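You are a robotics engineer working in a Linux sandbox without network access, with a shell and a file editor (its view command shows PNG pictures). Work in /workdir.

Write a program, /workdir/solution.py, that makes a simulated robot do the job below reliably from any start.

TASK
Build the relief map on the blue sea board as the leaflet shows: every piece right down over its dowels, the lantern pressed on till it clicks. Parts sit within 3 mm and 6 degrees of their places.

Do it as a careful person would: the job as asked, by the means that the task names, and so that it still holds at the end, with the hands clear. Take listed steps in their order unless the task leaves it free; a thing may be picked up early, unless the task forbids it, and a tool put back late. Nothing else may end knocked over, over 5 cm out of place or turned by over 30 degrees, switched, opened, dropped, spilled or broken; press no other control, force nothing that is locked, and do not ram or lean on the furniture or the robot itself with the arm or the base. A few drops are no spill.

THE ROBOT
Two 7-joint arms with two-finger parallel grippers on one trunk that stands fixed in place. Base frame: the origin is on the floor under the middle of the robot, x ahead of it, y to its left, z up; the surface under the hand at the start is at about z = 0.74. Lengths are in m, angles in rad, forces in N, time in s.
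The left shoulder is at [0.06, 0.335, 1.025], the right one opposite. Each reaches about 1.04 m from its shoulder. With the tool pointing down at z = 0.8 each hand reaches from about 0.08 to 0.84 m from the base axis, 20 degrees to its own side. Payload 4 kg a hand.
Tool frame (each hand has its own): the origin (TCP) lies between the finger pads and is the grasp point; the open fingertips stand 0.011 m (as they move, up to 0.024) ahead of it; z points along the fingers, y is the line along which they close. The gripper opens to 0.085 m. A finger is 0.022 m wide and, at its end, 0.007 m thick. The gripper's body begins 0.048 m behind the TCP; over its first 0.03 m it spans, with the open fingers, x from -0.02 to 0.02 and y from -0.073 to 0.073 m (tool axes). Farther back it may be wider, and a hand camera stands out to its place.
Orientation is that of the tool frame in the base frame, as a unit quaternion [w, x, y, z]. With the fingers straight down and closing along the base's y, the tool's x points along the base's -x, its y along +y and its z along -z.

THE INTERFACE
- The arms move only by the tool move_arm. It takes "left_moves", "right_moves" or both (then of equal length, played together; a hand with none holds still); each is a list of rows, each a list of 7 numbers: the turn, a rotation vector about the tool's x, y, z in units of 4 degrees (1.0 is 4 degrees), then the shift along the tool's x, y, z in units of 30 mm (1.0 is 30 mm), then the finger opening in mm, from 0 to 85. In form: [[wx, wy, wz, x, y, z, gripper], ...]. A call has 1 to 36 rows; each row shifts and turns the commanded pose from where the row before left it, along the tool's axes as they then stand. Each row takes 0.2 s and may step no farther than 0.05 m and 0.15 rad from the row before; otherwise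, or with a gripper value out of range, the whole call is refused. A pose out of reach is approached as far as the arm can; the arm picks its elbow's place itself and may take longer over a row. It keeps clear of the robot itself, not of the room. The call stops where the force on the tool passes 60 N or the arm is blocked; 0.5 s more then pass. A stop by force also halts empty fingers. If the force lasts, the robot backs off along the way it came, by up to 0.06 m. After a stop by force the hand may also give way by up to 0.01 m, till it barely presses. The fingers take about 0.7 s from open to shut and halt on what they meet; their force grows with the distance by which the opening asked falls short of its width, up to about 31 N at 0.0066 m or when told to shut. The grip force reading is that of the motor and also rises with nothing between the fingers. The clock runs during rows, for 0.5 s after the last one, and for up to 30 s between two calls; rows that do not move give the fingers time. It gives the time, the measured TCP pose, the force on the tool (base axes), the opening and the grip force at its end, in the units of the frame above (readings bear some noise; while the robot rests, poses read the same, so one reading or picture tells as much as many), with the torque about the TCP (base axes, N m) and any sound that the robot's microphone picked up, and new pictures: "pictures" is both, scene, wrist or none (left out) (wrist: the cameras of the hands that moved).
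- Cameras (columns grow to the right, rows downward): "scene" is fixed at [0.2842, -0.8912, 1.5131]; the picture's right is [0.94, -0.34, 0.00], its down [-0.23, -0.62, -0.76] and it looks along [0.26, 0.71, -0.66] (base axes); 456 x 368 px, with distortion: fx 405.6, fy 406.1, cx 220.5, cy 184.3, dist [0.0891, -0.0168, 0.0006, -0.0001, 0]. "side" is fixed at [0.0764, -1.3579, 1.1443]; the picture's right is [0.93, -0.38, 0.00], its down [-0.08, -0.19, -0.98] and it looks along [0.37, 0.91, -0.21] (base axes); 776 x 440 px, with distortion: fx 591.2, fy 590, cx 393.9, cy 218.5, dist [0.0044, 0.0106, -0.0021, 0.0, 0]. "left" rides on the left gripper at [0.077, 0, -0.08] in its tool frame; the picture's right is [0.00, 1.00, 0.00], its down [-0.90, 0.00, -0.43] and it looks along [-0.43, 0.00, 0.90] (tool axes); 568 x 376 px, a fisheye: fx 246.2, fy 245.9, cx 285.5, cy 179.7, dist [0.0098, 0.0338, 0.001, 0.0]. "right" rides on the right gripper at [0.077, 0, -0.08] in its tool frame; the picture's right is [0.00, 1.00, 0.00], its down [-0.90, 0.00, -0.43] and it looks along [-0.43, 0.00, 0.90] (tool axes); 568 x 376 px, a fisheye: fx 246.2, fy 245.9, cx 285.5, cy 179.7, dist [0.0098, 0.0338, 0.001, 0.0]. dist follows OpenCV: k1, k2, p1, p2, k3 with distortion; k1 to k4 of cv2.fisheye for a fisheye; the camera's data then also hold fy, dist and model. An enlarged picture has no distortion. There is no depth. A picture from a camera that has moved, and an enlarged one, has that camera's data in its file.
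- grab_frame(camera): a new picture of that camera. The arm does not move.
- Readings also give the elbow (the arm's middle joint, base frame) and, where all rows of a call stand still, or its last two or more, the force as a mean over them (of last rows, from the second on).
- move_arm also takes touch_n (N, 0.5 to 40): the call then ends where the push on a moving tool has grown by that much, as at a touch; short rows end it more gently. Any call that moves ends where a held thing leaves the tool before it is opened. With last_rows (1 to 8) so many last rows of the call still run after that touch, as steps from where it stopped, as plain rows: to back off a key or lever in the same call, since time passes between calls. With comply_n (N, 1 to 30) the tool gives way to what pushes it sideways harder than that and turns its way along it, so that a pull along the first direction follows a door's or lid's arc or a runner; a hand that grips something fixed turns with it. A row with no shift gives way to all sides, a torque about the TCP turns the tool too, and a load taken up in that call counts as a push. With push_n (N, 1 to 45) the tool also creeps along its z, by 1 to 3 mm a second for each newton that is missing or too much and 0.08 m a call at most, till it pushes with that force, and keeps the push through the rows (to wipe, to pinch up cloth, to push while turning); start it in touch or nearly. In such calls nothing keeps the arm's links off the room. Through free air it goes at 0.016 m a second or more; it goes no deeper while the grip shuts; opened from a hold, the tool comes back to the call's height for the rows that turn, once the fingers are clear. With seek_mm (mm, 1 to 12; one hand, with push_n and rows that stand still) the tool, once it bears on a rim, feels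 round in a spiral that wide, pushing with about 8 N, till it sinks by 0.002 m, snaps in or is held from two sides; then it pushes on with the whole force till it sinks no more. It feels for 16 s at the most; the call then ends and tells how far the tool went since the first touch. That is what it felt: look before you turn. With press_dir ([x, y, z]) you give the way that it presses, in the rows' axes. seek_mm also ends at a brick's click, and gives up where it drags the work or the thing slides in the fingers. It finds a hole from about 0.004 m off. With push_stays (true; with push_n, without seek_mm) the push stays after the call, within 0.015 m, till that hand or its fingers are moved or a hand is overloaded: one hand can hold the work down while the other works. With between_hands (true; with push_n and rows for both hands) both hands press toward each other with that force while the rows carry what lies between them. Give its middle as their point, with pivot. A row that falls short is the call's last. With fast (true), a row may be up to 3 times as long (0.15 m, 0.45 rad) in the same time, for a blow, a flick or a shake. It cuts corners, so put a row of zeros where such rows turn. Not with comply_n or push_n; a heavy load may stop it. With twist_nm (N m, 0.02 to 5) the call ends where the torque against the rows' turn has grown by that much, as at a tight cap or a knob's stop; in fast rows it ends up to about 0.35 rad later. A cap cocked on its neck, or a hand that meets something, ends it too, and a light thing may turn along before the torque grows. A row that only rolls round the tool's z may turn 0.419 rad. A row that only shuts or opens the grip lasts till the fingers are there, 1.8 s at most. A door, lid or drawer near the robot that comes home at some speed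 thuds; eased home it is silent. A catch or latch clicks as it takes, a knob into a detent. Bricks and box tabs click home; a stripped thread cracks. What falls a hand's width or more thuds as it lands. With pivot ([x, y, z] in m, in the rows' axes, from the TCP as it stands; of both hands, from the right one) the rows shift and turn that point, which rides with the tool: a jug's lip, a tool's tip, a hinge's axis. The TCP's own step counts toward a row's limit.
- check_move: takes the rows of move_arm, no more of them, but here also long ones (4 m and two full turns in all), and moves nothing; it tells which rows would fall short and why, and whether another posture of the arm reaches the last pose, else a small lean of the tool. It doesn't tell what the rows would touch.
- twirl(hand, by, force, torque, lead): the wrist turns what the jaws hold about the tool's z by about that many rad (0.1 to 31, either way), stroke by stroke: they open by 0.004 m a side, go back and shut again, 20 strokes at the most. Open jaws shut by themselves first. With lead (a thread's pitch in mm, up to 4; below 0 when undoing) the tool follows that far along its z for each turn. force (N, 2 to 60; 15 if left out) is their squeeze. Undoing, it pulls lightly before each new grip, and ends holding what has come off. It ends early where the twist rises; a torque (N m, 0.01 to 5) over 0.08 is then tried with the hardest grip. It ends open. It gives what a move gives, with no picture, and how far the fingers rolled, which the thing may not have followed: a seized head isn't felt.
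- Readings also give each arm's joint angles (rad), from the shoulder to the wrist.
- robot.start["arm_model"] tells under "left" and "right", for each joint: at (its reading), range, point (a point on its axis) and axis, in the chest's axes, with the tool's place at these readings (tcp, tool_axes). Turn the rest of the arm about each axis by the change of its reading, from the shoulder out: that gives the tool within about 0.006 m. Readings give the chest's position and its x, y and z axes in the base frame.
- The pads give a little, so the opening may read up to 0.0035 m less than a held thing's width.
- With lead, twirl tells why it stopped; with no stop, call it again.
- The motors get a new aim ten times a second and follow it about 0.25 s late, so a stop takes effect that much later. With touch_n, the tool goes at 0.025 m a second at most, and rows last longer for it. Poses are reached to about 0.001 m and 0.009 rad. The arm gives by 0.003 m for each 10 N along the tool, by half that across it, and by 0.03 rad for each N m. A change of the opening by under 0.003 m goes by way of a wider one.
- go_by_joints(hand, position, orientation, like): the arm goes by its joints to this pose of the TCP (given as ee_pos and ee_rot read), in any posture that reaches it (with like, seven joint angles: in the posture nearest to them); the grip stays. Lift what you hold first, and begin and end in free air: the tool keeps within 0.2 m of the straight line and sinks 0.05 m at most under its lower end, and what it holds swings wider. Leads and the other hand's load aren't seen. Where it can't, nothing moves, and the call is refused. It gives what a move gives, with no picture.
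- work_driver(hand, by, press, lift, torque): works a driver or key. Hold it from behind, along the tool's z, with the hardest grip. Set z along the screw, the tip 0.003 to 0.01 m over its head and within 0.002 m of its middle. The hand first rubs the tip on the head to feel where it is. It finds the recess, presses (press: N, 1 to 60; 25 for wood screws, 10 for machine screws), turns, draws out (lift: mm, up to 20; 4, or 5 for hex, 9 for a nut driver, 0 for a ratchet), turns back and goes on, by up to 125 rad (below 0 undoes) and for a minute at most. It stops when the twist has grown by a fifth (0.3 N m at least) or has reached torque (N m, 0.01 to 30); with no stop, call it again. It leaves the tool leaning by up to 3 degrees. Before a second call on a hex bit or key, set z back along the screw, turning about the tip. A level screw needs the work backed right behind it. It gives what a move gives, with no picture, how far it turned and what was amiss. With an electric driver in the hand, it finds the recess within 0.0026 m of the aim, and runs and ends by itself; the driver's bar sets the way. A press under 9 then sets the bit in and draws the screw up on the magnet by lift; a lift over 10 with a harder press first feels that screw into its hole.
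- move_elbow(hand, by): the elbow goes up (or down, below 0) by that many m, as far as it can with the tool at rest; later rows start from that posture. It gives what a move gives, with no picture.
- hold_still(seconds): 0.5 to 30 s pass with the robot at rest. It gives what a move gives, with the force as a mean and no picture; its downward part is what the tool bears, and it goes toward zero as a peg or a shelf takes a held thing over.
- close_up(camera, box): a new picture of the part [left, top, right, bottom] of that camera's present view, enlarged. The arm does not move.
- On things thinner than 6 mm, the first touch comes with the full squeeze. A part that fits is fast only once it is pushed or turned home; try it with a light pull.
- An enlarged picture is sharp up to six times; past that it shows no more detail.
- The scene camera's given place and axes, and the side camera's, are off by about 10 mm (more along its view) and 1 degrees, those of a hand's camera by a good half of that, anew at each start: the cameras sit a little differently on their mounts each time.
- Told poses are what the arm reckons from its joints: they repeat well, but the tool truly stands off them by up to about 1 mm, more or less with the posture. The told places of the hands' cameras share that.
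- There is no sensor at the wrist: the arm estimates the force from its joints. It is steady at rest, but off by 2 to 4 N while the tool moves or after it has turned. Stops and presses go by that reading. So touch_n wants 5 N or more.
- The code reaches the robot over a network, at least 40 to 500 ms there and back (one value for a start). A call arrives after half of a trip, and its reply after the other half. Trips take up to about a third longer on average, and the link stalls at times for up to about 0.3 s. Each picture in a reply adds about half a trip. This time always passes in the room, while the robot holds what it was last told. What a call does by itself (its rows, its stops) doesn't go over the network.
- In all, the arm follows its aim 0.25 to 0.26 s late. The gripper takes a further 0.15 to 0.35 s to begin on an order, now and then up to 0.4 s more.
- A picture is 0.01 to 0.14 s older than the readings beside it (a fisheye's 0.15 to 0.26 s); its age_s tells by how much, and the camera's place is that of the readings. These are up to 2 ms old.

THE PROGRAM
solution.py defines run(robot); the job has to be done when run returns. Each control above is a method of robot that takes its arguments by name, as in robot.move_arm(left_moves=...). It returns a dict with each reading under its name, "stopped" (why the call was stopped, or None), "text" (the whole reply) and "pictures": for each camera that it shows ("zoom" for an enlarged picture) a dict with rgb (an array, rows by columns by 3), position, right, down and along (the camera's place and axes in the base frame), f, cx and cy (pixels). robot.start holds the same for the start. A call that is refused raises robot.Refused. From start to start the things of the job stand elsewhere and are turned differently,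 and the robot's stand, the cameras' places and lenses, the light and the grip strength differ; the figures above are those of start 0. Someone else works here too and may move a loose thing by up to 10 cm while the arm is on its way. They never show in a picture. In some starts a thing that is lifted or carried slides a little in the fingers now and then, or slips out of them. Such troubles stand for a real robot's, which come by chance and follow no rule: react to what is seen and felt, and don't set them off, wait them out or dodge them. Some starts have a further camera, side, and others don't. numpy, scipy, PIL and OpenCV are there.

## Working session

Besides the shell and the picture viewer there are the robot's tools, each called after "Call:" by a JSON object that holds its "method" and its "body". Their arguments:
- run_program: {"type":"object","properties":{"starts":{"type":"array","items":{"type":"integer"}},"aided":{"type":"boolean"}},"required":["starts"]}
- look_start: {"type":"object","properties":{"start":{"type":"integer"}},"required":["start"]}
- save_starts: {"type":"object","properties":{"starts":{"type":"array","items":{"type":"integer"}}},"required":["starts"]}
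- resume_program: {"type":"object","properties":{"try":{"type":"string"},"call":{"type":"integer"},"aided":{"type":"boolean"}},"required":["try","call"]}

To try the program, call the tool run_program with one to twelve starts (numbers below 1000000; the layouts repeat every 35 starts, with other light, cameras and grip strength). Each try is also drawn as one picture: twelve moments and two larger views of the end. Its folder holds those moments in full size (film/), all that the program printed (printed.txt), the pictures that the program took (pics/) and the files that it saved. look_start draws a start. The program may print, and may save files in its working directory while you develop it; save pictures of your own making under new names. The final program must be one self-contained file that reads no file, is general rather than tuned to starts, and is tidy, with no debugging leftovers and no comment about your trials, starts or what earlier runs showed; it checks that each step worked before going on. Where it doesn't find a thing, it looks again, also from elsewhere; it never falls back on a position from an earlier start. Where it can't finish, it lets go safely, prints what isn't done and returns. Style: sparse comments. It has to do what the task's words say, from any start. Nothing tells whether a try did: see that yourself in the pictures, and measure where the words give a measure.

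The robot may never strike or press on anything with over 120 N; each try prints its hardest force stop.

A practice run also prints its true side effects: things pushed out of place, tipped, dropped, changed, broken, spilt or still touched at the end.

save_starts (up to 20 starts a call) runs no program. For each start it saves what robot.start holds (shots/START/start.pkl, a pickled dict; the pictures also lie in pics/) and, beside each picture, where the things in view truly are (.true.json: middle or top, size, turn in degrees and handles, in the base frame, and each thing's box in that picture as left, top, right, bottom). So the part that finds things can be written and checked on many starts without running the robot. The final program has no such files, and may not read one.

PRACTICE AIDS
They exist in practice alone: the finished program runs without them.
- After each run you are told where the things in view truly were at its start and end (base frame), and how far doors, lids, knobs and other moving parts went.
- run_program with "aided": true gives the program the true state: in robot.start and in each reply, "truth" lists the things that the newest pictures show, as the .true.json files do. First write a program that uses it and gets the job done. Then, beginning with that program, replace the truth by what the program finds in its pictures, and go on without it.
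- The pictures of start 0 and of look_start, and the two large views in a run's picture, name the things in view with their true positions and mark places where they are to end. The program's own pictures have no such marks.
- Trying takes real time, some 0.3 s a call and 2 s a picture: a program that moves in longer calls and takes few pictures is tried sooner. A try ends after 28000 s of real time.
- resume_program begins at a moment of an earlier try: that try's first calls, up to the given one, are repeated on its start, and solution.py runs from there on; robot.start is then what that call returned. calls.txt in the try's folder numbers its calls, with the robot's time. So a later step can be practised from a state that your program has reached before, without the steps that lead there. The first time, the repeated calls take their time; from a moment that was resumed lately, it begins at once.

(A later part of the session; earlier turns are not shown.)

```bash
cd /workdir/dev; cat src/f_plan.py
```

```text
# ---------------------------------------------------------------- planning

LEANS = np.array([-30, -15, 0, 10, 20, 30, 40, 50, 60]) * DEG
TIP_HEIGHT = 2.5 * MM  # of the fingertips over what a part stands on
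TAKING = [(18 * MM, 0), (12 * MM, 0.3), (7 * MM, 1.2)]  # openings beyond the part's width, and their costs
LEAVING = [(12 * MM, 0), (7 * MM, 0.3)]
TABLE_NEAR, TABLE_FAR, TABLE_HALF_WIDTH = 0.25, 0.39, 0.61  # the last two count from the board's middle


@dataclass(eq=False)
class Part:
    kind: Kind
    pose: np.ndarray = None  # where it was last seen
    lost: bool = True
    placed: bool = False

    @property
    def middle(self):
        return apply(self.pose, self.kind.body.middle)


class Bench:
    """Where the board and the parts were last seen."""

    def __init__(self, board):
        self.parts = [Part(kind) for kind, _ in LEAFLET_ORDER]
        self.leaflets = [board @ level((x, 0.14, -BOARD_THICKNESS)) for x in (-0.15, 0.15)]  # till it has been seen
        self.set_board(board)

    def set_board(self, board):
        self.board, self.table = board, board[2, 3] - BOARD_THICKNESS
        x, y = board[:2, 3]
        self.bounds = np.array([[TABLE_NEAR, y - TABLE_HALF_WIDTH], [x + TABLE_FAR, y + TABLE_HALF_WIDTH]])
        wall = grid([x + TABLE_FAR + 0.02], spread(-0.9, 0.9, 0.025), self.table + spread(0, 0.5, 0.025))
        beyond = grid(spread(0.2, 1.1, 0.025), y + np.array([-0.75, -0.7, 0.7, 0.75]), self.table + spread(0, 0.08, 0.02))
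        self.room = np.r_[wall, beyond]

    def things(self, but=None, loose=True):
        fixed = [(BOARD, self.board)] + [(LEAFLET, pose) for pose in self.leaflets]
        return fixed + [(p.kind.body, p.pose) for p in self.parts if p is not but and not p.lost and (loose or p.placed)]

    def points(self, but=None):
        return np.concatenate([self.room] + [apply(pose, body.skin) for body, pose in self.things(but)])

    def move_board(self, pose):
        pose = level((*pose[:2, 3], self.board[2, 3]), yaw_of(pose))
        for part in self.parts:
            if part.placed:
                part.pose = pose @ inv(self.board) @ part.pose
        self.board = pose

    def spots(self, side):
        """Places from over which one half of the table can be seen."""
        return [np.array([x, self.board[1, 3] + side * y, self.table]) for x, y in ((0.76, 0.39), (0.46, 0.39), (0.44, 0.06))]

    def on_table(self, points, margin=0.0):
        return ((points[..., :2] > self.bounds[0] + margin) & (points[..., :2] < self.bounds[1] - margin)).all(-1)


@dataclass
class Grasp:
    turn: float
    lean: float
    tool: np.ndarray  # in the part's frame
    width: float


@functools.lru_cache(None)
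def grasps(kind):
    """Every way to hold a part of this kind."""
    result = []
    for turn, lean in itertools.product(np.arange(24) * np.pi / 12 if kind.round else (kind.skew, kind.skew + np.pi), LEANS):
        axes = hand_axes(turn, lean)
        rise = TIP_HEIGHT + kind.depth * MM * np.cos(lean) + 11 * MM * abs(np.sin(lean))
        pad = np.array([kind.grip[0] * MM, 0, max(kind.grip[1] * MM, rise)])
        skin = (kind.body.skin - pad) @ axes
        across = skin[(abs(skin[:, 0]) < 12 * MM) & (skin[:, 2] < kind.depth * MM), 1]
        width = 2 * kind.body.high[0] if kind.round else np.ptp(across)
        centre = 0 if kind.round else (across.max() + across.min()) / 2
        origin = pad + axes @ [0, centre, kind.depth * MM - fingertip(width)]
        result.append(Grasp(turn, lean, frame(origin, axes), width))
    return result


@dataclass
class Stance:
    """A grasp at one pose of the part, with the opening that there is room for."""
    arm: Arm
    grasp: Grasp
    pose: np.ndarray
    opening: float
    cost: float

    @property
    def tool(self):
        return self.pose @ self.grasp.tool


def room_for(tool, opening, points):
    """How near the hand comes to anything but the surface under its fingertips."""
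    fingers = finger_boxes(opening)
    tips = lowest(fingers[:1], tool)[0]
    if lowest(HOUSING, tool).min() < tips + 8 * MM:
        return 0.0
    points = points[points[:, 2] > tips - 1.5 * MM]
    return min(gap(fingers, tool, points), gap(HOUSING, tool, points) - 3 * MM)


def stance(arm, grasp, pose, points, rise, margins):
    """Rates a grasp at a pose from which the hand must be able to go straight up by rise."""
    tool = pose @ grasp.tool
    if abs(tool[2, 1]) > 0.35 or tool[2, 2] > -0.45:
        return None
    slack = min(arm.slack(tool), arm.slack(shifted(tool, rise * UP)))
    if slack < 0:
        return None
    near = points[norm(points - wrist_of(tool) / 2 - tool[:3, 3] / 2, axis=1) < 0.25]
    best = None
    for extra, penalty in margins:
        opening = min(grasp.width + extra, WIDE_OPEN)
        room = room_for(tool, opening, near)
        cost = penalty + 3 * max(0, 1 - room / (10 * MM)) ** 2 + 1.5 * max(0, 1 - slack / 0.04) ** 2
        if room > 1.5 * MM and (best is None or cost < best.cost):
            best = Stance(arm, grasp, pose, opening, cost)
        if room > 8 * MM:
            break
    return best


def stances(arms, kind, pose, points, rise=0.03, margins=TAKING, only=lambda arm, grasp: True):
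    found = [stance(arm, grasp, pose, points, rise, margins) for arm in arms for grasp in grasps(kind) if only(arm, grasp)]
    return [s for s in found if s]


def sweeps_clear(skins, points):
    """Whether a part that slides through these places keeps its distance from the points."""
    distances = cKDTree(points[points[:, 2] < skins[..., 2].max() + 5 * MM, :2]).query(skins[..., :2])[0]
    return distances.min() >= min(8 * MM, 0.9 * distances[0].min())


def pickings(arms, part, points):
    """The stances for taking a part. A narrow one may be taken askew: the closing fingers turn it square."""
    kind = part.kind
    picks = stances(arms, kind, part.pose, points)
    for turn in np.array([-45, -32, -20, 20, 32, 45]) * DEG if kind in (BOAT, BRIDGE) else ():
        poses = [part.pose @ level((0, 0, 0), share * turn) for share in np.linspace(0, 1, 6)]
        if sweeps_clear(np.array([apply(pose, kind.body.skin) for pose in poses]), points):
            wider = 22 * MM * (abs(np.tan(turn)) + 1 / np.cos(turn) - 1)
            picks += stances(arms, kind, poses[-1], points, margins=[(a + wider, b + 2 + 3 * abs(turn)) for a, b in TAKING])
    return picks


def pairings(kind, picks, puts):
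    """(cost, pick, put) for the stances that have the arm and the hold in common, best first."""
    found = []
    for pick, put in itertools.product(picks, puts):
        a, b = pick.grasp, put.grasp
        if pick.arm is put.arm and a.lean == b.lean and (kind.round or abs(wrap((a.turn - b.turn) * kind.symmetry)) < 0.01):
            winding = abs(pick.arm.wind(pick.tool)[0] - pick.arm.wind(put.tool)[0]) if kind.round else 0
            style = (a.lean / (24 * DEG)) ** 2 if kind.round else ((a.lean - 17 * DEG) / (30 * DEG)) ** 2
            style += 0.1 * winding
            found.append((pick.cost + put.cost + style, pick, put))
    return sorted(found, key=lambda plan: plan[0])


def free_poses(bench, part):
    """Upright poses on the table with room around them: for each turn, the nearest to a few handy spots."""
    cell, kind = 5 * MM, part.kind
    free = np.ones(np.ceil(np.diff(bench.bounds, axis=0)[0] / cell).astype(int) + 1, np.uint8)
    points = bench.points(part)
    free[tuple(((points[bench.on_table(points), :2] - bench.bounds[0]) / cell).round().astype(int).T)] = 0
    free[[0, -1]] = free[:, [0, -1]] = 0
    distance = cv2.distanceTransform(free, cv2.DIST_L2, 5) * cell
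    spots = grid(*(spread(a + 0.05, b - 0.05, 0.015) for a, b in bench.bounds.T), [bench.table])
    handy = np.array([(0.38, 0), (0.5, 0.36), (0.5, -0.32), part.pose[:2, 3]])
    for yaw in np.arange(1 if kind.round else 12 // kind.symmetry) * np.pi / 6:
        outline = apply(level((0, 0, 0), yaw), kind.body.skin[::3])
        cells = ((spots[:, None, :2] + outline[:, :2] - bench.bounds[0]) / cell).round().astype(int)
        room = distance[tuple(np.clip(cells, 0, np.array(free.shape) - 1).T)].min(0)
        for spot in handy:
            price = norm(spots[:, :2] - spot, axis=1) + 4 * np.maximum(0.055 - room, 0) + 9 * (room < 0.018)
            if price.min() < 1:
                yield level(spots[price.argmin()], yaw)


def plans(bench, arms, part, goal, rise):
    """(cost, pick, put) for bringing the part to the goal, or else to a spot from which it can be brought there."""
    kind, points = part.kind, bench.points(part)
    puts = stances(arms, kind, goal, points, rise, LEAVING) if goal is not None else []
    picks = pickings(arms, part, points)
    found = pairings(kind, picks, puts)
    if picks and not (found and found[0][0] < 4.5):
        holds = {(s.arm, s.grasp.lean) for s in picks + puts}
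        for pose in free_poses(bench, part):
            there = stances(arms, kind, pose, points, only=lambda arm, grasp: (arm, grasp.lean) in holds)
            first, second = pairings(kind, picks, there), pairings(kind, there, puts) if goal is not None else [(0,)]
            if first and second:
                cost, pick, put = first[0]
                found.append((cost + second[0][0] + 3 + norm(pose[:3, 3] - part.pose[:3, 3]), pick, put))
    return sorted(found, key=lambda plan: plan[0])


def drags(bench, arms, part):
    """(arm, tool pose, shift) for sliding a layer under the shut fingertips to where it can be taken."""
    kind, points = part.kind, bench.points(part)
    skin, found = apply(part.pose, kind.body.skin), []
    paths = [spread(0, length, 0.01)[:, None] * way for way in circle(np.arange(16) * np.pi / 8) for length in (0.03, 0.06, 0.1)]
    for path in paths:
        if bench.on_table(skin + path[-1], 0.03).all() and sweeps_clear(skin + path[:, None], points):
            there = shifted(part.pose, path[-1])
            cost = min([s.cost for s in stances(arms, kind, there, points)], default=20) + 8 * norm(path[-1])
            found.append((cost + 12 * min(norm(there[:2, 3] - arm.shoulder[:2]) for arm in arms), path))
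    for _, path in sorted(found, key=lambda entry: entry[0]):
        options = []
        for arm, yaw, lean in itertools.product(arms, np.arange(32) * np.pi / 16, LEANS[1:]):
            tool = frame(apply(part.pose, kind.body.high * UP), hand_axes(yaw, lean))
            tool = tool @ frame((11 * MM * np.sign(lean), 0, -fingertip(0)))
            slack = min(arm.slack(shifted(tool, shift)) for shift in (0 * UP, 0.03 * UP, path[-1]))
            if slack > 0:
                options.append((abs(lean) + 1.5 * max(0, 1 - slack / 0.04) ** 2, arm, tool))
        for _, arm, tool in sorted(options, key=lambda entry: entry[0]):
            if all(room_for(shifted(tool, shift), 0, points) > 6 * MM for shift in path):
                yield arm, tool, path[-1]
                break


def drawn_in(arm, pose):
    """The pose, moved toward the shoulder as far as it takes to come within reach."""
    out = wrist_of(pose) - arm.shoulder
    excess = norm(out[:2]) - np.sqrt(max(0.712 ** 2 - out[2] ** 2, 0.1))
    return shifted(pose, -max(excess, 0) * unit(out * [1, 1, 0]))


def route(arm, start, goal, points):
    """The stations of a low, clear way from start to goal, for the hand and its load."""
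    hand = np.r_[finger_boxes(max(arm.width, arm.opening)), HOUSING]

    def room(pose):
        near = points[norm(points - pose[:3, 3] + 0.12 * pose[:3, 2], axis=1) < 0.3]
        if arm.load is None:
            return gap(hand, pose, near)
        body = arm.load.kind.body
        return min(gap(hand, pose, near), gap(np.array([[body.low, body.high]]), pose @ arm.held, near))

    def clear(a, b):
        need = min(15 * MM, 0.8 * room(a), 0.8 * room(b)) if a[2, 3] != b[2, 3] else 15 * MM
        return all(room(p) >= need and arm.slack(p) > -0.008 for p in arm.between(a, b, 0.025))

    low, top = sorted((start[2, 3], goal[2, 3]))
    for height in np.r_[top, spread(low, low + 0.3, 0.03)]:
        if height < top:
            continue
        ends = [drawn_in(arm, shifted(pose, (height - pose[2, 3]) * UP)) if height > pose[2, 3] else pose for pose in (start, goal)]
        ends[0][2, 3] = ends[1][2, 3] = height
        half = arm.between(*ends)
        half = half[len(half) // 2]
        for back in (0, 0.08, 0.16):
            stations = [start, ends[0]] + [shifted(half, (-back, 0, 0))] * (back > 0) + [ends[1], goal]
            stations = [b for a, b in zip([None] + stations, stations) if a is None or not np.allclose(a, b)]
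            if all(clear(a, b) for a, b in zip(stations, stations[1:])):
                return stations[1:] or [goal]
    return None
```

```bash
cd /workdir/dev; cat src/g_find.py
```

```text
# ---------------------------------------------------------------- finding things

ON_TABLE = [5 * MM, 5 * MM, 0.3 * MM, 1e-3, 1e-3, 0.1]


def plan_view(view, bounds, height, cell, blockers=()):
    """The picture laid onto a level plane: the cells' places, their colours, and which of them can be seen."""
    coarse = grid(*(np.arange(low, high, 6 * cell) for low, high in bounds.T), [height])
    sight = unit(coarse - view.eye)
    seen = view.inside(view.project(coarse)) & (sight[:, 2] < -0.5) & (sight @ view.pose[:3, 2] > 0.5)
    covered = seen.copy()
    covered[seen] = view.covered(coarse[seen], blockers)
    shape = len(np.unique(coarse[:, 0])), -1
    seen = seen.reshape(shape) & (cv2.dilate(covered.reshape(shape).astype(np.uint8), np.ones((3, 3))) == 0)
    spans = [np.flatnonzero(seen.any(axis)) if seen.any() else [0] for axis in (1, 0)]
    ticks = [low + (np.arange(6 * span[0], 6 * span[-1] + 6) - 2.5) * cell for low, span in zip(bounds[0], spans)]
    places = grid(*ticks, [height]).reshape(len(ticks[0]), -1, 3)
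    seen = seen[spans[0][0]:spans[0][-1] + 1, spans[1][0]:spans[1][-1] + 1].repeat(6, 0).repeat(6, 1)
    pixels = view.project(places)
    return places, view.sample(pixels), seen & view.inside(pixels)


def blobs(mask, close=1):
    mask = cv2.morphologyEx(mask.astype(np.uint8), cv2.MORPH_OPEN, np.ones((2, 2), np.uint8))
    mask = cv2.morphologyEx(mask, cv2.MORPH_CLOSE, cv2.getStructuringElement(cv2.MORPH_ELLIPSE, (close, close)))
    count, labels, stats, _ = cv2.connectedComponentsWithStats(mask)
    return [np.nonzero(labels == k) for k in np.argsort(-stats[1:, 4])[:40] + 1 if stats[k, 4] >= 8]


def extent(points):
    """Middle, length, width and heading of the least rectangle round the points."""
    middle, size, angle = cv2.minAreaRect((points[:, :2] / MM).astype(np.float32))
    return np.r_[np.array(middle) * MM, points[0, 2]], max(size) * MM, min(size) * MM, (angle + 90 * (size[1] > size[0])) * DEG


def sight_board(view, height, blockers=lambda pose: ()):
    """The middle of the largest patch of blue, and the board's match if that patch is the whole board."""
    places, colours, seen = plan_view(view, np.array([[0.2, -0.7], [1.05, 0.7]]), height, 3 * MM)
    blue = np.log((colours[..., 2] + 4) / (colours[..., 0] + 4))
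    found = blobs(seen & (blue > min(np.percentile(blue[seen], 30), 0) + 0.65), 3) if seen.any() else []
    if not found or len(found[0][0]) < 500:
        return None, None
    middle, _, _, heading = extent(places[found[0]])
    poses = [level(middle, heading + turn) for turn in (0, np.pi)]
    best = max((fit([view], BOARD, pose, [0.02] * 3 + [0.03, 0.03, 0.1], np.array([16, 8, 5, 3, 2, 1]) * MM, blockers(pose))
                for pose in poses), key=lambda match: match.share)
    return middle, best if best.share > 0.7 and best.count > 150 else None


def calibrate(sightings):
    """The board's pose and each camera's true seat, from (arm, told camera pose, board in the camera frame)."""
    arms = list(dict.fromkeys(arm for arm, _, _ in sightings))
    first = sightings[0][1] @ sightings[0][2]

    def unpack(x):
        return level(first[:3, 3] + x[:3], yaw_of(first) + x[3]), dict(zip(arms, map(twist, x[4:].reshape(-1, 6))))

    def misses(x):
        board, mounts = unpack(x)
        views = [untwist(inv(board) @ told @ mounts[arm] @ seen) for arm, told, seen in sightings]
        return np.r_[(np.array(views) / np.repeat([0.4 * MM, 0.002], 3)).ravel(), x[4:] / np.tile(np.repeat([0.006, 0.012], 3), len(arms))]

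    result = least_squares(misses, np.zeros(4 + 6 * len(arms)), loss="soft_l1", f_scale=2, x_scale=1e-3)
    return (*unpack(result.x), np.sqrt(np.mean(result.fun ** 2)))


def scan(view, body, poses, radius):
    """Each pose shifted level to where its edges suit the picture best, as (score, pose), best first."""
    shifts = grid(*[spread(-radius, radius, max(1.5 * MM, radius / 12))] * 2, [0])
    found = []
    for pose in poses:
        points, normals = view.trace(body, pose)
        if len(points) > 15:
            points, normals = (a[::1 + len(points) // 100] for a in (points, normals))
            moves = view.project(points.mean(0) + shifts) - view.project(points.mean(0))
            at = np.clip((view.project(points)[:, None] + moves).round().astype(int), 0, view.size - 1)
            direction = np.round(np.arctan2(normals[:, 1], normals[:, 0]) * 8 / np.pi).astype(int) % 8
            scores = view.relief[direction[:, None], at[..., 1], at[..., 0]].mean(0)
            found.append((scores.max(), shifted(pose, shifts[scores.argmax()])))
    return sorted(found, key=lambda entry: -entry[0])


def sight_leaflet(view, board):
    """The best match for the leaflet on its stand behind the board."""
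    poses = [board @ level((x, 0.175, -BOARD_THICKNESS), turn * DEG) for x in np.arange(-4, 5) * 0.025 for turn in (-6, -3, 0, 3, 6)]
    matches = [fit([view], LEAFLET, pose, [0.01, 0.01, 1e-3, 1e-3, 1e-3, 0.05], np.array([6, 4, 2]) * MM)
               for _, pose in scan(view, LEAFLET, poses, 0.02)[:4]]
    return max(matches, key=lambda match: match.share, default=None)


def patches(view, bench):
    """(tint, middle, length, heading) of everything in view that stands out from the table."""
    fixed = bench.things(loose=False)
    places, colours, seen = plan_view(view, bench.bounds, bench.table + 10 * MM, 1.5 * MM, fixed)
    seen &= bench.on_table(places)
    if seen.sum() < 500:
        return []
    red, green, blue = np.moveaxis(np.log(colours + 4), -1, 0)
    tint = np.stack([red - green, blue - green, green], -1)
    tint -= np.median(tint[seen], 0)
    plain = seen & (np.hypot(tint[..., 0], tint[..., 1]) < 0.12)
    light = np.clip(128 + 100 * np.where(plain, tint[..., 2], 0), 0, 255).astype(np.uint8)
    light = cv2.resize(cv2.medianBlur(np.ascontiguousarray(light[::4, ::4]), 17), light.shape[::-1])
    tint[..., 2] -= (light - 128.0) / 100
    sharpness = cv2.morphologyEx(green, cv2.MORPH_GRADIENT, np.ones((3, 3)))
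    labels = np.zeros(seen.shape, int)
    labels[seen] = (((tint[seen][:, None] - np.array(list(TINTS.values()))) / [0.12, 0.14, 0.4]) ** 2).sum(2).argmin(1)
    found = []
    for label, name in list(enumerate(TINTS))[1:]:
        for blob in blobs(labels == label, 5):
            middle, length, width, heading = extent(places[blob])
            if length > 5 * MM and (sharpness[blob].max() > 0.22 if name == "shade" else len(blob[0]) > 40):
                found.append((name, middle, length, heading))
    return found


def identify(view, bench, kind, patch, rests):
    """The best match of a kind of part, lying in one of the given ways, at a patch."""
    _, middle, length, heading = patch
    sight = (middle - view.eye) / (view.eye[2] - middle[2])
    fixed, matches = bench.things(loose=False), []
    for rest in rests:
        skin = apply(rest, kind.body.skin)
        centre, size = (skin.min(0) + skin.max(0)) / 2, np.ptp(skin, axis=0)
        smear = size[2] * norm(sight[:2])
        plain = "shade" in kind.tints
        if length > 1.25 * size[:2].max() + smear + 0.012 or not plain and length < 0.4 * size[:2].max():
            continue
        whole = not plain and length > 0.8 * size[0] > 2 * smear
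        if kind.round and tilt_of(rest) < 0.1:
            turns = [0]
        elif whole:
            turns = [heading + flip + off * DEG for flip in (0, np.pi)[:3 - max(kind.symmetry, 1)] for off in (-6, -3, 0, 3, 6)]
        else:
            turns = spread(0, 2 * np.pi / max(kind.symmetry, 1), min(0.008 / size[0], 0.2))[:-1]
        above = middle + sight * (middle[2] - bench.table - centre[2])
        poses = [level((*above[:2], bench.table), turn) @ shifted(rest, -centre * [1, 1, 0]) for turn in turns]
        radius = 0.006 + 0.5 * smear + (0 if whole else 0.5 * max(size[0] - length, 0))
        ranked = scan(view, kind.body, poses, radius)
        flipped = [entry for entry in ranked if entry[1][:3, 0] @ ranked[0][1][:3, 0] < 0]
        for score, pose in ranked[:1] + flipped[:1]:
            if score > 0.25:
                matches.append(fit([view], kind.body, pose, ON_TABLE, np.array([3, 1.5, 1]) * MM, fixed))
    return max(matches, key=lambda match: match.share, default=None)


def refresh(view, bench, rests=lambda part: [np.eye(4)], but=None):
    """Brings the loose parts up to date with a view. Gives those seen, and the patches that nothing explains."""
    seen, doubted = [], []
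    loose = [part for part in bench.parts if not part.placed and part is not but]
    for part in loose:
        if not part.lost and view.inside(view.project(part.middle), -40):
            others = bench.things(part)
            match = fit([view], part.kind.body, part.pose, ON_TABLE, np.array([2.5, 1.2, 0.8]) * MM, others)
            in_full = view.inside(view.project(apply(part.pose, part.kind.body.skin))).mean() > 0.6
            if match.shows(part.kind):
                seen.append(part)
                part.pose = match.pose if in_full else part.pose
            elif in_full and match.count > 30 and match.share < (0.65 if part.kind.flat else 0.45):
                doubted.append(part)

    def unexplained(patch):
        beside = patch[1] + grid(*[(-7 * MM, 0, 7 * MM)] * 2, [-9 * MM])
        there = [(p.kind.body, p.pose) for p in loose if not p.lost and p not in doubted]
        return not hidden(beside, view.eye, there).any()

    left = sorted(patches(view, bench), key=lambda patch: (patch[0] == "shade", -patch[2]))
    for patch in filter(unexplained, left):
        away = {p: 0.13 if p.lost else norm(p.middle - patch[1]) for p in loose if p not in seen and patch[0] in p.kind.tints}
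        tried = {}
        for part in sorted(away, key=lambda p: away[p] - 0.1 * (p in doubted)):
            if away[part] < 0.16 and part.kind not in tried:
                tried[part.kind] = part, identify(view, bench, part.kind, patch, rests(part))
        good = [(part, match) for part, match in tried.values() if match and match.shows(part.kind)]
        if good:
            part, match = max(good, key=lambda entry: entry[1].share)
            if all(norm(match.pose[:2, 3] - other.pose[:2, 3]) > 0.015 for other in seen):
                part.pose, part.lost = match.pose, False
                seen.append(part)
                doubted = [p for p in doubted if p is not part]
    for part in doubted:
        part.lost = True
    return seen, list(filter(unexplained, left))


def sight_load(view, kind, guess):
    """Where a held part is: near the guess if that suits the picture, or else as it has slid between the pads."""
    firm = fit([view], kind.body, guess, [0.7 * MM, 0.7 * MM, 0.1 * MM, 7e-4, 7e-4, 0.01], np.array([1.5, 1, 0.6]) * MM)
    if firm.share > 0.93:
        return firm
    matches = []
    for x, z in grid(*[(-5 * MM, 0, 5 * MM)] * 2):
        start = shifted(guess, view.tool[:3, :3] @ [x, 0, z])
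        rough = fit([view], kind.body, start, [4 * MM, MM, 4 * MM, 0.003, 0.1, 0.01], np.array([5, 3, 1.5]) * MM, pivot=view.tool)
        matches.append(fit([view], kind.body, rough.pose, [MM, MM, MM, 0.01, 0.03, 0.02], np.array([1, 0.6]) * MM, pivot=view.tool))
    slid = max(matches, key=lambda match: match.share * min(match.count / max(firm.count, 1), 1))
    return slid if slid.share > firm.share + (0.2 if kind.round else 0.1) else firm


def viewpoints(bench, arms, point, distance, slant=0.0, wind=None, lean=None):
    """(arm, tool pose) for looking at a point, best first; slant is the wanted angle off the plumb line."""
    found = []
    for arm, yaw, tip, gaze in itertools.product(arms, np.arange(16) * np.pi / 8, LEANS[1:-1], np.array([0, 10, 20]) * DEG):
        axes = hand_axes(yaw, tip)
        tool = frame(point - axes @ (arm.camera[:3, 3] + distance * np.array([-np.sin(gaze), 0, np.cos(gaze)])), axes)
        if arm.slack(tool) > 0.012:
            turn = arm.wind(tool)[0] - (arm.wind(arm.pose)[0] if wind is None else wind)
            cost = 2 * abs(abs(tip - gaze) - slant) if lean is None else 2 * abs(tip - lean)
            cost += 2.5 * abs(gaze - 10 * DEG) + (0.12 if wind is None else 1) * abs(turn) + norm(tool[:3, 3] - arm.pose[:3, 3])
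            found.append((cost, arm, tool))
    points, hand = bench.points(), np.r_[finger_boxes(WIDE_OPEN), HOUSING]
    for _, arm, tool in sorted(found, key=lambda entry: entry[0]):
        blocked = hidden(point[None], (tool @ arm.camera)[:3, 3], [(LEAFLET, pose) for pose in bench.leaflets])[0]
        if not blocked and gap(hand, tool, points) > 0.025:
            yield arm, tool
```

```bash
cd /workdir/dev; cat src/h_job.py x1.py x_log.py lg.py build.py ed.py
```

```text
# ---------------------------------------------------------------- the job

HOVER = 55 * MM
IN_VIEW = [1 * MM, 1 * MM, 0.2 * MM, 0.001, 0.001, 0.004]
CLOSE = np.array([3, 1.5, 0.8]) * MM


def around(point, size):
    return point + grid(*[(-size, 0, size)] * 2, [0])


def facing_like(kind, pose, other):
    """The pose, turned as near to the other as the part's symmetry allows."""
    turn = yaw_of(inv(pose) @ other)
    return pose @ level((0, 0, 0), turn if kind.round else turn - wrap(turn * kind.symmetry) / kind.symmetry)


def pegs(kind, spot):
    """The tips of what the part goes over, in the frame of its place."""
    tips = np.array([(0, 0, 6.5)]) * MM if kind is LANTERN else apply(inv(spot), np.array(DOWELS)[:, :3] * MM)
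    return tips[kind.body.contains(tips * [1, 1, 0] + MM * UP)]


def downward(arm):
    return [float(v) for v in -arm.pose[2, :3]]


class Job:
    def __init__(self, robot):
        self.robot = robot
        self.arms = [Arm(robot, name) for name in HANDS]
        self.bench = None

    # -- moving about

    def park(self, arm):
        if norm(arm.pose[:3, 3] - arm.rest[:3, 3]) > 0.02:
            self.travel(arm, arm.rest, alone=False)

    def travel(self, arm, goal, alone=True):
        if alone:
            self.park(next(other for other in self.arms if other is not arm))
        for again in (True, False):
            stations = route(arm, arm.pose, goal, self.bench.points(arm.load))
            if stations is None:
                raise Setback("no clear way")
            stopped = arm.go(*stations)
            self.check_load(arm)
            if not stopped:
                return
            note("SETBACK", "travel", stopped[:40], show(inv(goal) @ arm.pose), arm.reading("joint angles"), goal[:3, 3], goal[:3, 2], arm.wind(goal)[0])
            if stopped == "fell short" and again:
                self.untangle(arm)
            else:
                raise Setback(f"stopped on the way: {stopped}")

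    def untangle(self, arm):
        """Draws the hand up and back, then takes the arm to rest in its usual posture."""
        high = shifted(arm.pose, max(1.0 - arm.pose[2, 3], 0) * UP)
        arm.go(shifted(arm.pose, 0.04 * UP), drawn_in(arm, shifted(high, (min(0.55 - high[0, 3], 0), 0, 0))))
        try:
            arm.unwind()
        except self.robot.Refused as refusal:
            note("SETBACK", "unwind", refusal)
        self.check_load(arm)

    def check_load(self, arm):
        if arm.load and arm.width < arm.gripped - 6 * MM:
            note("SETBACK", "DROP", arm.load.kind.name, arm.pose[:3, 3], arm.reply["t"], "thud" in arm.reply["text"])
            self.lose_load(arm)

    def lose_load(self, arm):
        part, arm.load = arm.load, None
        part.pose, part.lost = level((*(arm.pose @ arm.held)[:2, 3], self.bench.table)), True
        raise Setback(f"the {part.kind.name} slipped out")

    def look_at(self, point, distance, arms=None, size=0.25, **wishes):
        """A view of the place from the best viewpoint that can be reached; without a size, the whole fisheye view."""
        for arm, tool in itertools.islice(viewpoints(self.bench, arms or self.arms, point, distance, **wishes), 6):
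            try:
                arm.opening = WIDE_OPEN
                self.travel(arm, tool)
                return arm, arm.look(around(point, size) if size else None)
            except Setback as trouble:
                note("SETBACK", "looking from elsewhere:", trouble)
        raise Setback("no viewpoint")

    # -- finding things

    def find_board(self):
        start, height = self.robot.start, 0.76
        scene = start["pictures"]["scene"]
        views = [arm.view(start["pictures"][arm.name], arm.width) for arm in self.arms] + [View(scene, camera_pose(scene))]
        for view in views:
            middle, match = sight_board(view, height)
            if match:
                self.bench = Bench(level((*match.pose[:2, 3], height), yaw_of(match.pose)))
                return
        raise Setback("no board")

    def survey(self):
        sightings, leaflets = [], []
        for arm in self.arms:
            arm.unwind()
            note('unwound', arm.reading('joint angles'), arm.reply['t'])
        for arm in self.arms:
            for wind, lean in ((0.6, 0), (2.0, 10), (4.6, 10), (3.2, 30)):
                _, view = self.look_at(self.bench.board[:3, 3], 0.27, [arm], 0.17, wind=wind, lean=lean * DEG)
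                match = sight_board(view, self.bench.board[2, 3])[1]
                if match:
                    sightings.append((arm, view.told, inv(view.pose) @ match.pose))
            board, mounts, miss = calibrate(sightings)
            note("calibration", len(sightings), miss, board[:3, 3] / MM)
            self.bench.set_board(board)
            for other, mount in mounts.items():
                other.mount = mount
            if not leaflets or leaflets[0].share < 0.7:
                _, view = self.look_at(apply(board, np.array([0, 0.13, 0.03])), 0.32, [arm], None, wind=3.2, lean=50 * DEG)
                leaflets.append(sight_leaflet(view, board))
                note("leaflet", show(inv(board) @ leaflets[-1].pose), leaflets[-1].share, leaflets[-1].count)
                self.bench.leaflets = [max(leaflets, key=lambda match: match.share).pose]
            for spot in self.bench.spots(arm.side):
                self.inspect(spot, 0.42, [arm])
        note("missing", [p.kind.name for p in self.bench.parts if p.lost])

    def inspect(self, point, distance, arms=None, size=0.25, **wishes):
        """Looks over a stretch of the table, and closer at whatever there could be a missing part."""
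        arm, view = self.look_at(point, distance, arms, size, **wishes)
        riddles, tried = refresh(view, self.bench)[1], []
        for tint, middle, length, _ in riddles:
            wanted = any(p.lost and tint in p.kind.tints and length < 2.5 * p.kind.body.radius + 0.02 for p in self.bench.parts)
            if wanted and length > 14 * MM and len(tried) < 3 and all(norm(middle - other) > 0.04 for other in tried):
                tried.append(middle)
                seen = refresh(arm.look(around(middle, 0.03 + 0.6 * length)), self.bench)[0]
                note("riddle", tint, middle, round(length / MM), [p.kind.name for p in seen])

    def seek(self, part, slant=0.0):
        """Looks for a missing part: first where it was, then all over the table."""
        if part.pose is not None:
            self.inspect(np.r_[part.pose[:2, 3], self.bench.table], 0.3, size=0.17, slant=slant)
        for spot in self.bench.spots(1) + self.bench.spots(-1):
            if part.lost:
                self.inspect(spot, 0.36, slant=slant + 20 * DEG)

    # -- handling

    def approach(self, arm, part, tool, opening):
        """Brings the hand over a pose at the part and looks again. Gives that pose, moved as the part has."""
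        kind, before = part.kind, part.pose
        arm.opening = opening
        self.travel(arm, drawn_in(arm, shifted(tool, HOVER * UP)))
        view = arm.look(np.r_[apply(part.pose, kind.body.skin), around(part.middle, 0.04)])
        if part not in refresh(view, self.bench)[0]:
            part.lost = True
            raise Setback(f"the {kind.name} is not where it was")
        part.pose = facing_like(kind, part.pose, before)
        moved = untwist(inv(before) @ part.pose)
        note("take", arm.name, "lean %.0f" % (np.arcsin(tool[2, 0]) / DEG), "moved", show(inv(before) @ part.pose))
        if norm(moved[:3]) > 12 * MM or abs(moved[5]) > 10 * DEG:
            raise Setback(f"the {kind.name} has been moved")
        return part.pose @ inv(before) @ tool

    def take(self, part, pick):
        arm, kind = pick.arm, part.kind
        tool = self.approach(arm, part, pick.tool, pick.opening)
        if room_for(tool, pick.opening, self.bench.points(part)) < MM:
            raise Setback(f"there is no room round the {kind.name}")
        way = arm.between(arm.pose, shifted(tool, 0.03 * UP), 0.01) + arm.between(shifted(tool, 0.03 * UP), tool, 4 * MM)
        stopped = arm.play(way + [tool], touch_n=9)
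        if not stopped:
            arm.grip(0)
        note("width %.1f of %.1f" % (arm.width / MM, pick.grasp.width / MM), show(inv(tool) @ arm.pose), arm.reading("wrist_force"), stopped)
        if stopped or not -5 * MM < arm.width - pick.grasp.width < 3 * MM:
            self.release(arm, pick.opening)
            part.lost = True
            raise Setback(f"the grip missed the {kind.name}")
        arm.load, arm.held, arm.gripped = part, inv(arm.pose) @ tool @ inv(pick.grasp.tool), arm.width

    def drag(self, part):
        for arm, tool, shift in drags(self.bench, self.arms, part) if part.kind.flat else ():
            tool = self.approach(arm, part, tool, 0.04)
            arm.grip(0)
            arm.go(shifted(tool, 0.02 * UP), shifted(tool, 4 * MM * UP), step=0.015, rest=1)
            arm.go(shifted(tool, -3 * MM * UP), step=1 * MM, touch_n=5)
            note("drag", shift, show(inv(tool) @ arm.pose), arm.reading("wrist_force"))
            start = arm.pose
            stopped = arm.play([start] * 3 + arm.between(start, shifted(start, shift), 6 * MM), push_n=8, press_dir=downward(arm))
            note("dragged", stopped, arm.pose[:3, 3] - start[:3, 3], arm.reading("wrist_force"))
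            before = part.pose
            part.pose = shifted(part.pose, shift)
            self.release(arm, 0)
            part.lost = True
            self.seek(part)
            note("drag result", part.lost, (part.pose - before)[:3, 3] / MM, show(inv(before) @ part.pose))
            return
        raise Setback(f"there is no way to take the {part.kind.name}")

    def gauge(self, arm, spot):
        """From one picture: how the load sits in the hand, and the pose of its place."""
        kind, bench = arm.load.kind, self.bench
        guess = arm.pose @ arm.held
        view = arm.look(np.r_[apply(guess, kind.body.skin), around((bench.board @ spot)[:3, 3], 0.06)])
        hold = sight_load(view, kind, guess)
        others = [(p.kind.body, p.pose) for p in bench.parts if p.placed] + [(kind.body, hold.pose)]
        board = fit([view], BOARD, bench.board, IN_VIEW, CLOSE, others)
        note("  hold %.2f %d" % (hold.share, hold.count), show(inv(guess) @ hold.pose), "board %.2f %d" % (board.share, board.count), show(inv(bench.board) @ board.pose))
        arm.held = inv(arm.pose) @ hold.pose
        goal = board.pose @ spot
        if kind is LANTERN:
            under = next(p for p in bench.parts if p.kind is LIGHTHOUSE)
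            match = fit([view], LIGHTHOUSE.body, board.pose @ inv(bench.board) @ under.pose, IN_VIEW, CLOSE,
                        bench.things(under)[:-1] + [(kind.body, hold.pose)])
            note("  lighthouse %.2f %d" % (match.share, match.count), (match.pose[:3, 3] - goal[:3, 3]) / MM)
            if match.share > 0.6:
                goal[:2, 3] = match.pose[:2, 3]
        return facing_like(kind, goal, hold.pose)

    def insert(self, arm, spot, put):
        part, kind = arm.load, arm.load.kind
        tips = pegs(kind, spot)
        height = tips[:, 2].max() + 5 * MM
        self.travel(arm, shifted(facing_like(kind, put.pose, put.tool @ arm.held), height * UP) @ inv(arm.held))
        for attempt in range(5):
            goal = self.gauge(arm, spot)
            off = inv(goal) @ arm.pose @ arm.held
            if attempt:
                height = apply(off, tips * [1, 1, 0])[:, 2].max() + 0.5 * MM
            seat = goal @ inv(arm.held)
            top = shifted(seat, height * UP)
            way = arm.between(arm.pose, top, 2 * MM) + [top] + arm.between(top, shifted(seat, -1 * MM * UP), 2.2 * MM)
            stopped = arm.play(way + way[-1:], touch_n=8)
            self.check_load(arm)
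            left = (arm.pose @ arm.held)[2, 3] - goal[2, 3]
            note("  off", show(off), "down", stopped and stopped[:18], show(inv(goal) @ arm.pose @ arm.held), arm.reading("wrist_force"))
            if left < 3 * MM or kind is LANTERN and left < 4.5 * MM:
                break
            arm.go(shifted(arm.pose, 3 * MM * UP))
        else:
            note("SETBACK", "not seated")
        if kind is LANTERN:
            clicked = "snap" in arm.reply["text"]
            if not clicked:
                arm.play([arm.pose] * 10, push_n=20, press_dir=downward(arm))
                note("SETBACK", "second press", "snap" in arm.reply["text"])
        part.pose, part.placed = facing_like(kind, self.bench.board @ spot, goal), True
        self.release(arm, put.opening)
        view = arm.look(np.r_[apply(part.pose, kind.body.skin), around(part.middle, 0.06)])
        others = [(p.kind.body, p.pose) for p in self.bench.parts if p.placed]
        board = fit([view], BOARD, self.bench.board, IN_VIEW, CLOSE, others)
        goal = facing_like(kind, board.pose @ spot, part.pose)
        there = fit([view], kind.body, goal, [MM, MM, 2 * MM, 0.02, 0.02, 0.02], CLOSE, self.bench.things(part))
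        note("  set %.2f %d" % (there.share, there.count), show(inv(goal) @ there.pose), "board %.2f %d" % (board.share, board.count), show(inv(self.bench.board) @ board.pose))

    def release(self, arm, opening):
        arm.grip(opening)
        arm.load = None
        arm.go(shifted(arm.pose, 0.03 * UP), drawn_in(arm, shifted(arm.pose, HOVER * UP)), step=0.015)

    def put_down(self, arm, put):
        part = arm.load
        pose = facing_like(part.kind, put.pose, put.tool @ arm.held)
        self.travel(arm, shifted(pose, 0.02 * UP) @ inv(arm.held))
        guess = arm.pose @ arm.held
        hold = sight_load(arm.look(apply(guess, part.kind.body.skin)), part.kind, guess)
        note("  hold %.2f %d" % (hold.share, hold.count), show(inv(guess) @ hold.pose))
        arm.held = inv(arm.pose) @ hold.pose
        seat = facing_like(part.kind, pose, hold.pose) @ inv(arm.held)
        arm.go(shifted(seat, 0.015 * UP), shifted(seat, -1.5 * MM * UP), step=2 * MM, touch_n=6)
        self.check_load(arm)
        note("put down", pose[:3, 3], show(inv(seat) @ arm.pose))
        part.pose = pose
        self.release(arm, put.opening)

    def step(self, kind, spot):
        """Brings a part of this kind to its place, or nearer. Tells whether it is in place."""
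        bench, goal = self.bench, self.bench.board @ spot
        wanted = [p for p in bench.parts if p.kind is kind and not p.placed]
        for part in wanted:
            if part.lost:
                self.seek(part)
        loose = [p for p in wanted if not p.lost]
        if not loose:
            raise Setback(f"the {kind.name} is not to be seen")
        rise = max(pegs(kind, spot)[:, 2].max() + 5 * MM, 0.03)
        found = [(*plan, part) for part in loose for plan in plans(bench, self.arms, part, goal, rise)[:1]]
        if not found:
            self.drag(loose[0])
            return False
        cost, pick, put, part = min(found, key=lambda plan: plan[0])
        note("plan %.1f" % cost, "direct" if put.pose is goal else "staged")
        self.take(part, pick)
        if put.pose is not goal:
            self.put_down(pick.arm, put)
            return False
        self.insert(pick.arm, spot, put)
        return True
def run(robot):
    count_calls(robot)
    job = LOG['job'] = Job(robot)
    try:
        job.find_board(); job.survey()
        for kind, spot in LEAFLET_ORDER:
            note('==', kind.name)
            for attempt in range(5):
                try:
                    if job.step(kind, spot): break
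                except Setback as trouble:
                    note('SETBACK', trouble)
                    if any(a.load for a in job.arms) or 'not to be seen' in str(trouble): return
            else: return
        for arm in job.arms: job.park(arm)
        note('END')
    finally:
        dump()
import pickle, time
np.set_printoptions(precision=2, suppress=True, linewidth=200)
LOG = dict(views=[], calls=[])
T0 = time.time()
_look, _play = Arm.look, Arm.play
def look(self, points=None):
    v = _look(self, points)
    pic = dict(v.lens); pic['rgb'] = cv2.imencode('.png', pic['rgb'])[1]
    j = LOG.get('job'); b = j and j.bench
    state = b and dict(board=b.board, leaflets=b.leaflets, parts=[(p.kind.name, p.pose, p.lost, p.placed) for p in b.parts])
    LOG['views'].append(dict(pic=pic, arm=self.name, width=self.width, tool=self.pose, mount=self.mount, camera=self.camera, state=state, held=self.held if self.load else None, load=self.load and self.load.kind.name, n=LOG.get('n'), tag=LOG.get('tag'), ncall=len(LOG['calls']), t=self.reply['t']))
    return v
def play(self, poses, **o):
    r = _play(self, poses, **o)
    LOG['calls'].append(dict(arm=self.name, n=len(poses), goal=poses[-1], pose=self.pose, o=o, r=r, text=self.reply['text'], tag=LOG.get('tag'), opening=self.opening, real=time.time() - T0, t=self.reply['t']))
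    return r
Arm.look, Arm.play = look, play
def note(*a):
    line = ' '.join(map(str, ('[%d]' % LOG.get('n', 0),) + a))
    open('notes.txt', 'a').write(line + '\n')
    if a[0] in ('SETBACK', 'END'): print(line[:110])
def show(P):
    x = untwist(P); return '(%.1f %.1f %.1f | %.1f %.1f %.1f)' % (*x[:3] / MM, *x[3:] / DEG)
def count_calls(robot):
    for name in ('move_arm', 'close_up', 'grab_frame', 'go_by_joints', 'hold_still'):
        def wrapped(*a, _f=getattr(robot, name), **k):
            LOG['n'] = LOG.get('n', 0) + 1
            return _f(*a, **k)
        try: setattr(robot, name, wrapped)
        except Exception: pass
def dump():
    j = LOG.pop('job', None)
    if j and j.bench: LOG['end'] = dict(board=j.bench.board, leaflets=j.bench.leaflets, mounts={a.name: a.mount for a in j.arms}, parts=[(p.kind.name, p.pose, p.lost, p.placed) for p in j.bench.parts])
    pickle.dump(LOG, open('log.pkl', 'wb'))
    print('real %.0f s, cpu %.0f s, %d calls, %d views' % (time.time() - T0, time.process_time(), len(LOG['calls']), len(LOG['views'])))
from sol import *
from mont import mont
import pickle, glob, sys, time
np.set_printoptions(precision=2,suppress=True,linewidth=200)
K={k.name:k for k,_ in LEAFLET_ORDER}
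def load(run):
    d=sorted(glob.glob('/workdir/runs/%s*'%run))[0]
    return pickle.load(open(d+'/log.pkl','rb'))
def pic(e):
    p=dict(e['pic']); p['rgb']=cv2.imdecode(p['rgb'],1); return p
def view(e):
    a=Arm.__new__(Arm); a.mount,a.camera=e['mount'],e['camera']; t=e['tool'] if 'tool' in e else camera_pose(e['pic'])@inv(a.camera); a.name='x'; a.reply={'x_ee_pos':t[:3,3],'x_ee_rot':np.roll(Rotation.from_matrix(t[:3,:3]).as_quat(),1)}
    return a.view(pic(e),e['width'])
def bench(e):
    s=e['state']; b=Bench(s['board']); b.leaflets=s['leaflets']
    for p,(n,pose,lost,placed) in zip(b.parts,s['parts']): p.pose,p.lost,p.placed=pose,lost,placed
    return b
def draw(v,body,pose,im=None,col=(255,0,255),bl=()):
    im=v.lens['rgb'].copy() if im is None else im
    for p in v.project(v.trace(body,pose,bl)[0]): cv2.circle(im,tuple(int(a) for a in p*16),14,col,-1,cv2.LINE_AA,4)
    return im
def show(P):
    x = untwist(P); return '(%.1f %.1f %.1f | %.1f %.1f %.1f)' % (*x[:3] / MM, *x[3:] / DEG)
if __name__=='__main__':
    L=load(sys.argv[1]); ns=[int(a) for a in sys.argv[2:]]
    es=[e for e in L['views'] if e['n'] in ns] if ns else L['views'][-12:]
    mont([pic(e)['rgb'] for e in es],min(4,len(es)),(380,380) if len(es)>3 else (500,500),labels=[e['n'] for e in es])
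import glob, sys, os
here = os.path.dirname(os.path.abspath(__file__))
mods = sorted(glob.glob(here + '/src/[a-y]_*.py'))
text = '\n\n\n'.join(open(m).read().strip('\n') for m in mods) + '\n'
open(here + '/sol.py', 'w').write(text)
for extra in sys.argv[1:]:
    if extra != 'final': text += '\n\n' + open(extra).read()
if len(sys.argv) > 1: open(here + '/../solution.py', 'w').write(text)
print(len(text.splitlines()), 'lines')
def sub(p,*pairs):
    p='/workdir/dev/'+p; s=open(p).read()
    for a,b in pairs:
        if isinstance(a,tuple): i=s.index(a[0]); a=s[i:s.index(a[1],i) if a[1] else None]
        assert s.count(a)==1,(p,s.count(a),a)
        s=s.replace(a,b)
    open(p,'w').write(s)
```

```bash
cd /workdir/runs; ls | tr '\n' ' '; grep -h -B3 -A3 "DROP" 01[0-3]*/notes.txt | cut -c1-190 | head -150
```

```text
003_start0 004_start0 005_start6 006_start6 007_start0 008_start0 009_start0 009_start17 009_start19 010_start0 011_start11 011_start3 011_start7 012_start0 012_start1 012_start10 012_start18 012_start2 012_start9 013_start10 013_start12 013_start13 013_start14 013_start15 013_start18 013_start24 013_start4 013_start5 013_start6 013_start8 013_start9 [56] plan 0.1 direct
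[58] take left lean 10 moved (1.0 -0.9 0.9 | 0.0 0.0 0.4)
[60] width 54.7 of 54.0 (0.3 -0.4 -0.1 | -0.1 0.1 0.2) [1.1 0.8 0.2] None
[61] DROP t: 152.9
left_ee_pos: [0.6329, 0.3683, 0.8854]
left_ee_rot: [-0.005, 0.992, 0.086, 0.09]
left_wrist_force: [-0.4, -1.6, -0.5]
--
[61] plan 0.4 direct
[64] take right lean 30 moved (-3.5 -1.1 2.1 | 0.1 0.1 0.7)
[66] width 53.7 of 53.8 (-0.2 0.5 -1.4 | 0.3 0.1 -0.2) [-0.3  0.4  4.6] None
[67] DROP t: 161.9
left_ee_pos: [0.3594, 0.5584, 1.0129]
left_ee_rot: [-0.001, 0.718, -0.697, -0.001]
left_wrist_force: [-0.8, -0.1, 0.4]
--
[71] plan 0.3 direct
[75] take right lean 30 moved (-0.6 0.2 0.1 | -0.0 -0.0 -0.1)
[77] width 54.8 of 53.8 (-1.0 0.6 -1.0 | -0.2 0.2 0.1) [ 0.5 -2.6  0. ] None
[78] SETBACK DROP long beach [0.63 0.21 0.89] 215.6 True
[78] SETBACK the long beach slipped out
[81] plan 0.3 direct
[85] take right lean 30 moved (-0.6 0.2 -0.0 | -0.0 -0.0 -0.0)
--
[275] plan 1.1 direct
[277] take right lean 20 moved (-0.2 -0.7 0.1 | -0.0 0.0 -0.0)
[279] width 18.0 of 19.0 (0.1 -0.1 -0.1 | -0.1 -0.1 -0.2) [ 0.  -0.2  0.7] None
[280] SETBACK DROP lantern [ 0.72 -0.15  0.89] 765.3 True
[280] SETBACK the lantern slipped out
[283] riddle red [ 0.84 -0.19  0.75] 15 []
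[294] riddle red [ 0.84 -0.19  0.75] 21 []
--
[58] plan 0.1 direct
[60] take left lean 10 moved (0.7 -0.4 -0.2 | 0.0 -0.0 0.3)
[62] width 54.7 of 54.0 (-0.6 -0.1 0.2 | 0.0 -0.0 -0.2) [-0.4 -0.1  0.4] None
[63] SETBACK DROP long beach [0.66 0.29 0.89] 159.1 False
[63] SETBACK the long beach slipped out
[65] plan 1.5 direct
[67] take left lean 10 moved (0.1 0.1 0.0 | 0.0 0.0 0.0)
--
[44] plan 0.0 direct
[47] take left lean 20 moved (-0.2 0.5 -0.6 | -0.0 0.0 0.0)
[49] width 52.8 of 52.2 (-0.5 0.5 -0.7 | 0.0 -0.4 -0.0) [ 0.8 -1.   0.2] None
[50] SETBACK DROP middle beach [0.6  0.45 0.86] 132.9 False
[50] SETBACK the middle beach slipped out
[52] plan 0.0 direct
[54] take left lean 20 moved (-0.3 0.4 -0.1 | -0.0 -0.0 -0.0)
--
[82] plan 0.0 direct
[85] take left lean 20 moved (-1.1 0.9 0.4 | -0.0 -0.0 0.1)
[87] width 34.8 of 34.9 (0.2 -0.3 -0.6 | 0.0 -0.1 0.5) [ 0.  -1.3 -0.3] None
[88] SETBACK DROP rock [0.59 0.03 0.82] 250.8 False
[88] SETBACK the rock slipped out
[93] riddle shade [0.99 0.52 0.75] 30 ['long hill']
[98] riddle shade [0.79 0.05 0.75] 42 []
--
[118] plan 0.2 direct
[121] take left lean 30 moved (-0.4 1.2 -0.1 | -0.0 0.0 0.2)
[123] width 31.9 of 32.1 (0.4 0.5 -0.2 | 0.0 -0.2 0.3) [-0.3  0.3 -0.5] None
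[124] SETBACK DROP short hill [0.7  0.02 0.86] 316.4 True
[124] SETBACK the short hill slipped out
[126] plan 0.2 direct
[128] take left lean 30 moved (-0.1 -1.2 -0.1 | -0.0 0.0 0.2)
--
[156] plan 0.0 direct
[159] take right lean 20 moved (0.1 -0.7 0.8 | -0.0 -0.0 0.1)
[161] width 33.1 of 33.5 (0.4 -0.9 -0.2 | 0.1 -0.1 -0.3) [ 0.1  1.7 -0.6] None
[162] SETBACK DROP snow [0.54 0.06 0.89] 430.7 True
[162] SETBACK the snow slipped out
[164] plan 0.0 direct
[166] take right lean 20 moved (1.0 -0.1 0.7 | -0.0 -0.0 -0.0)
```

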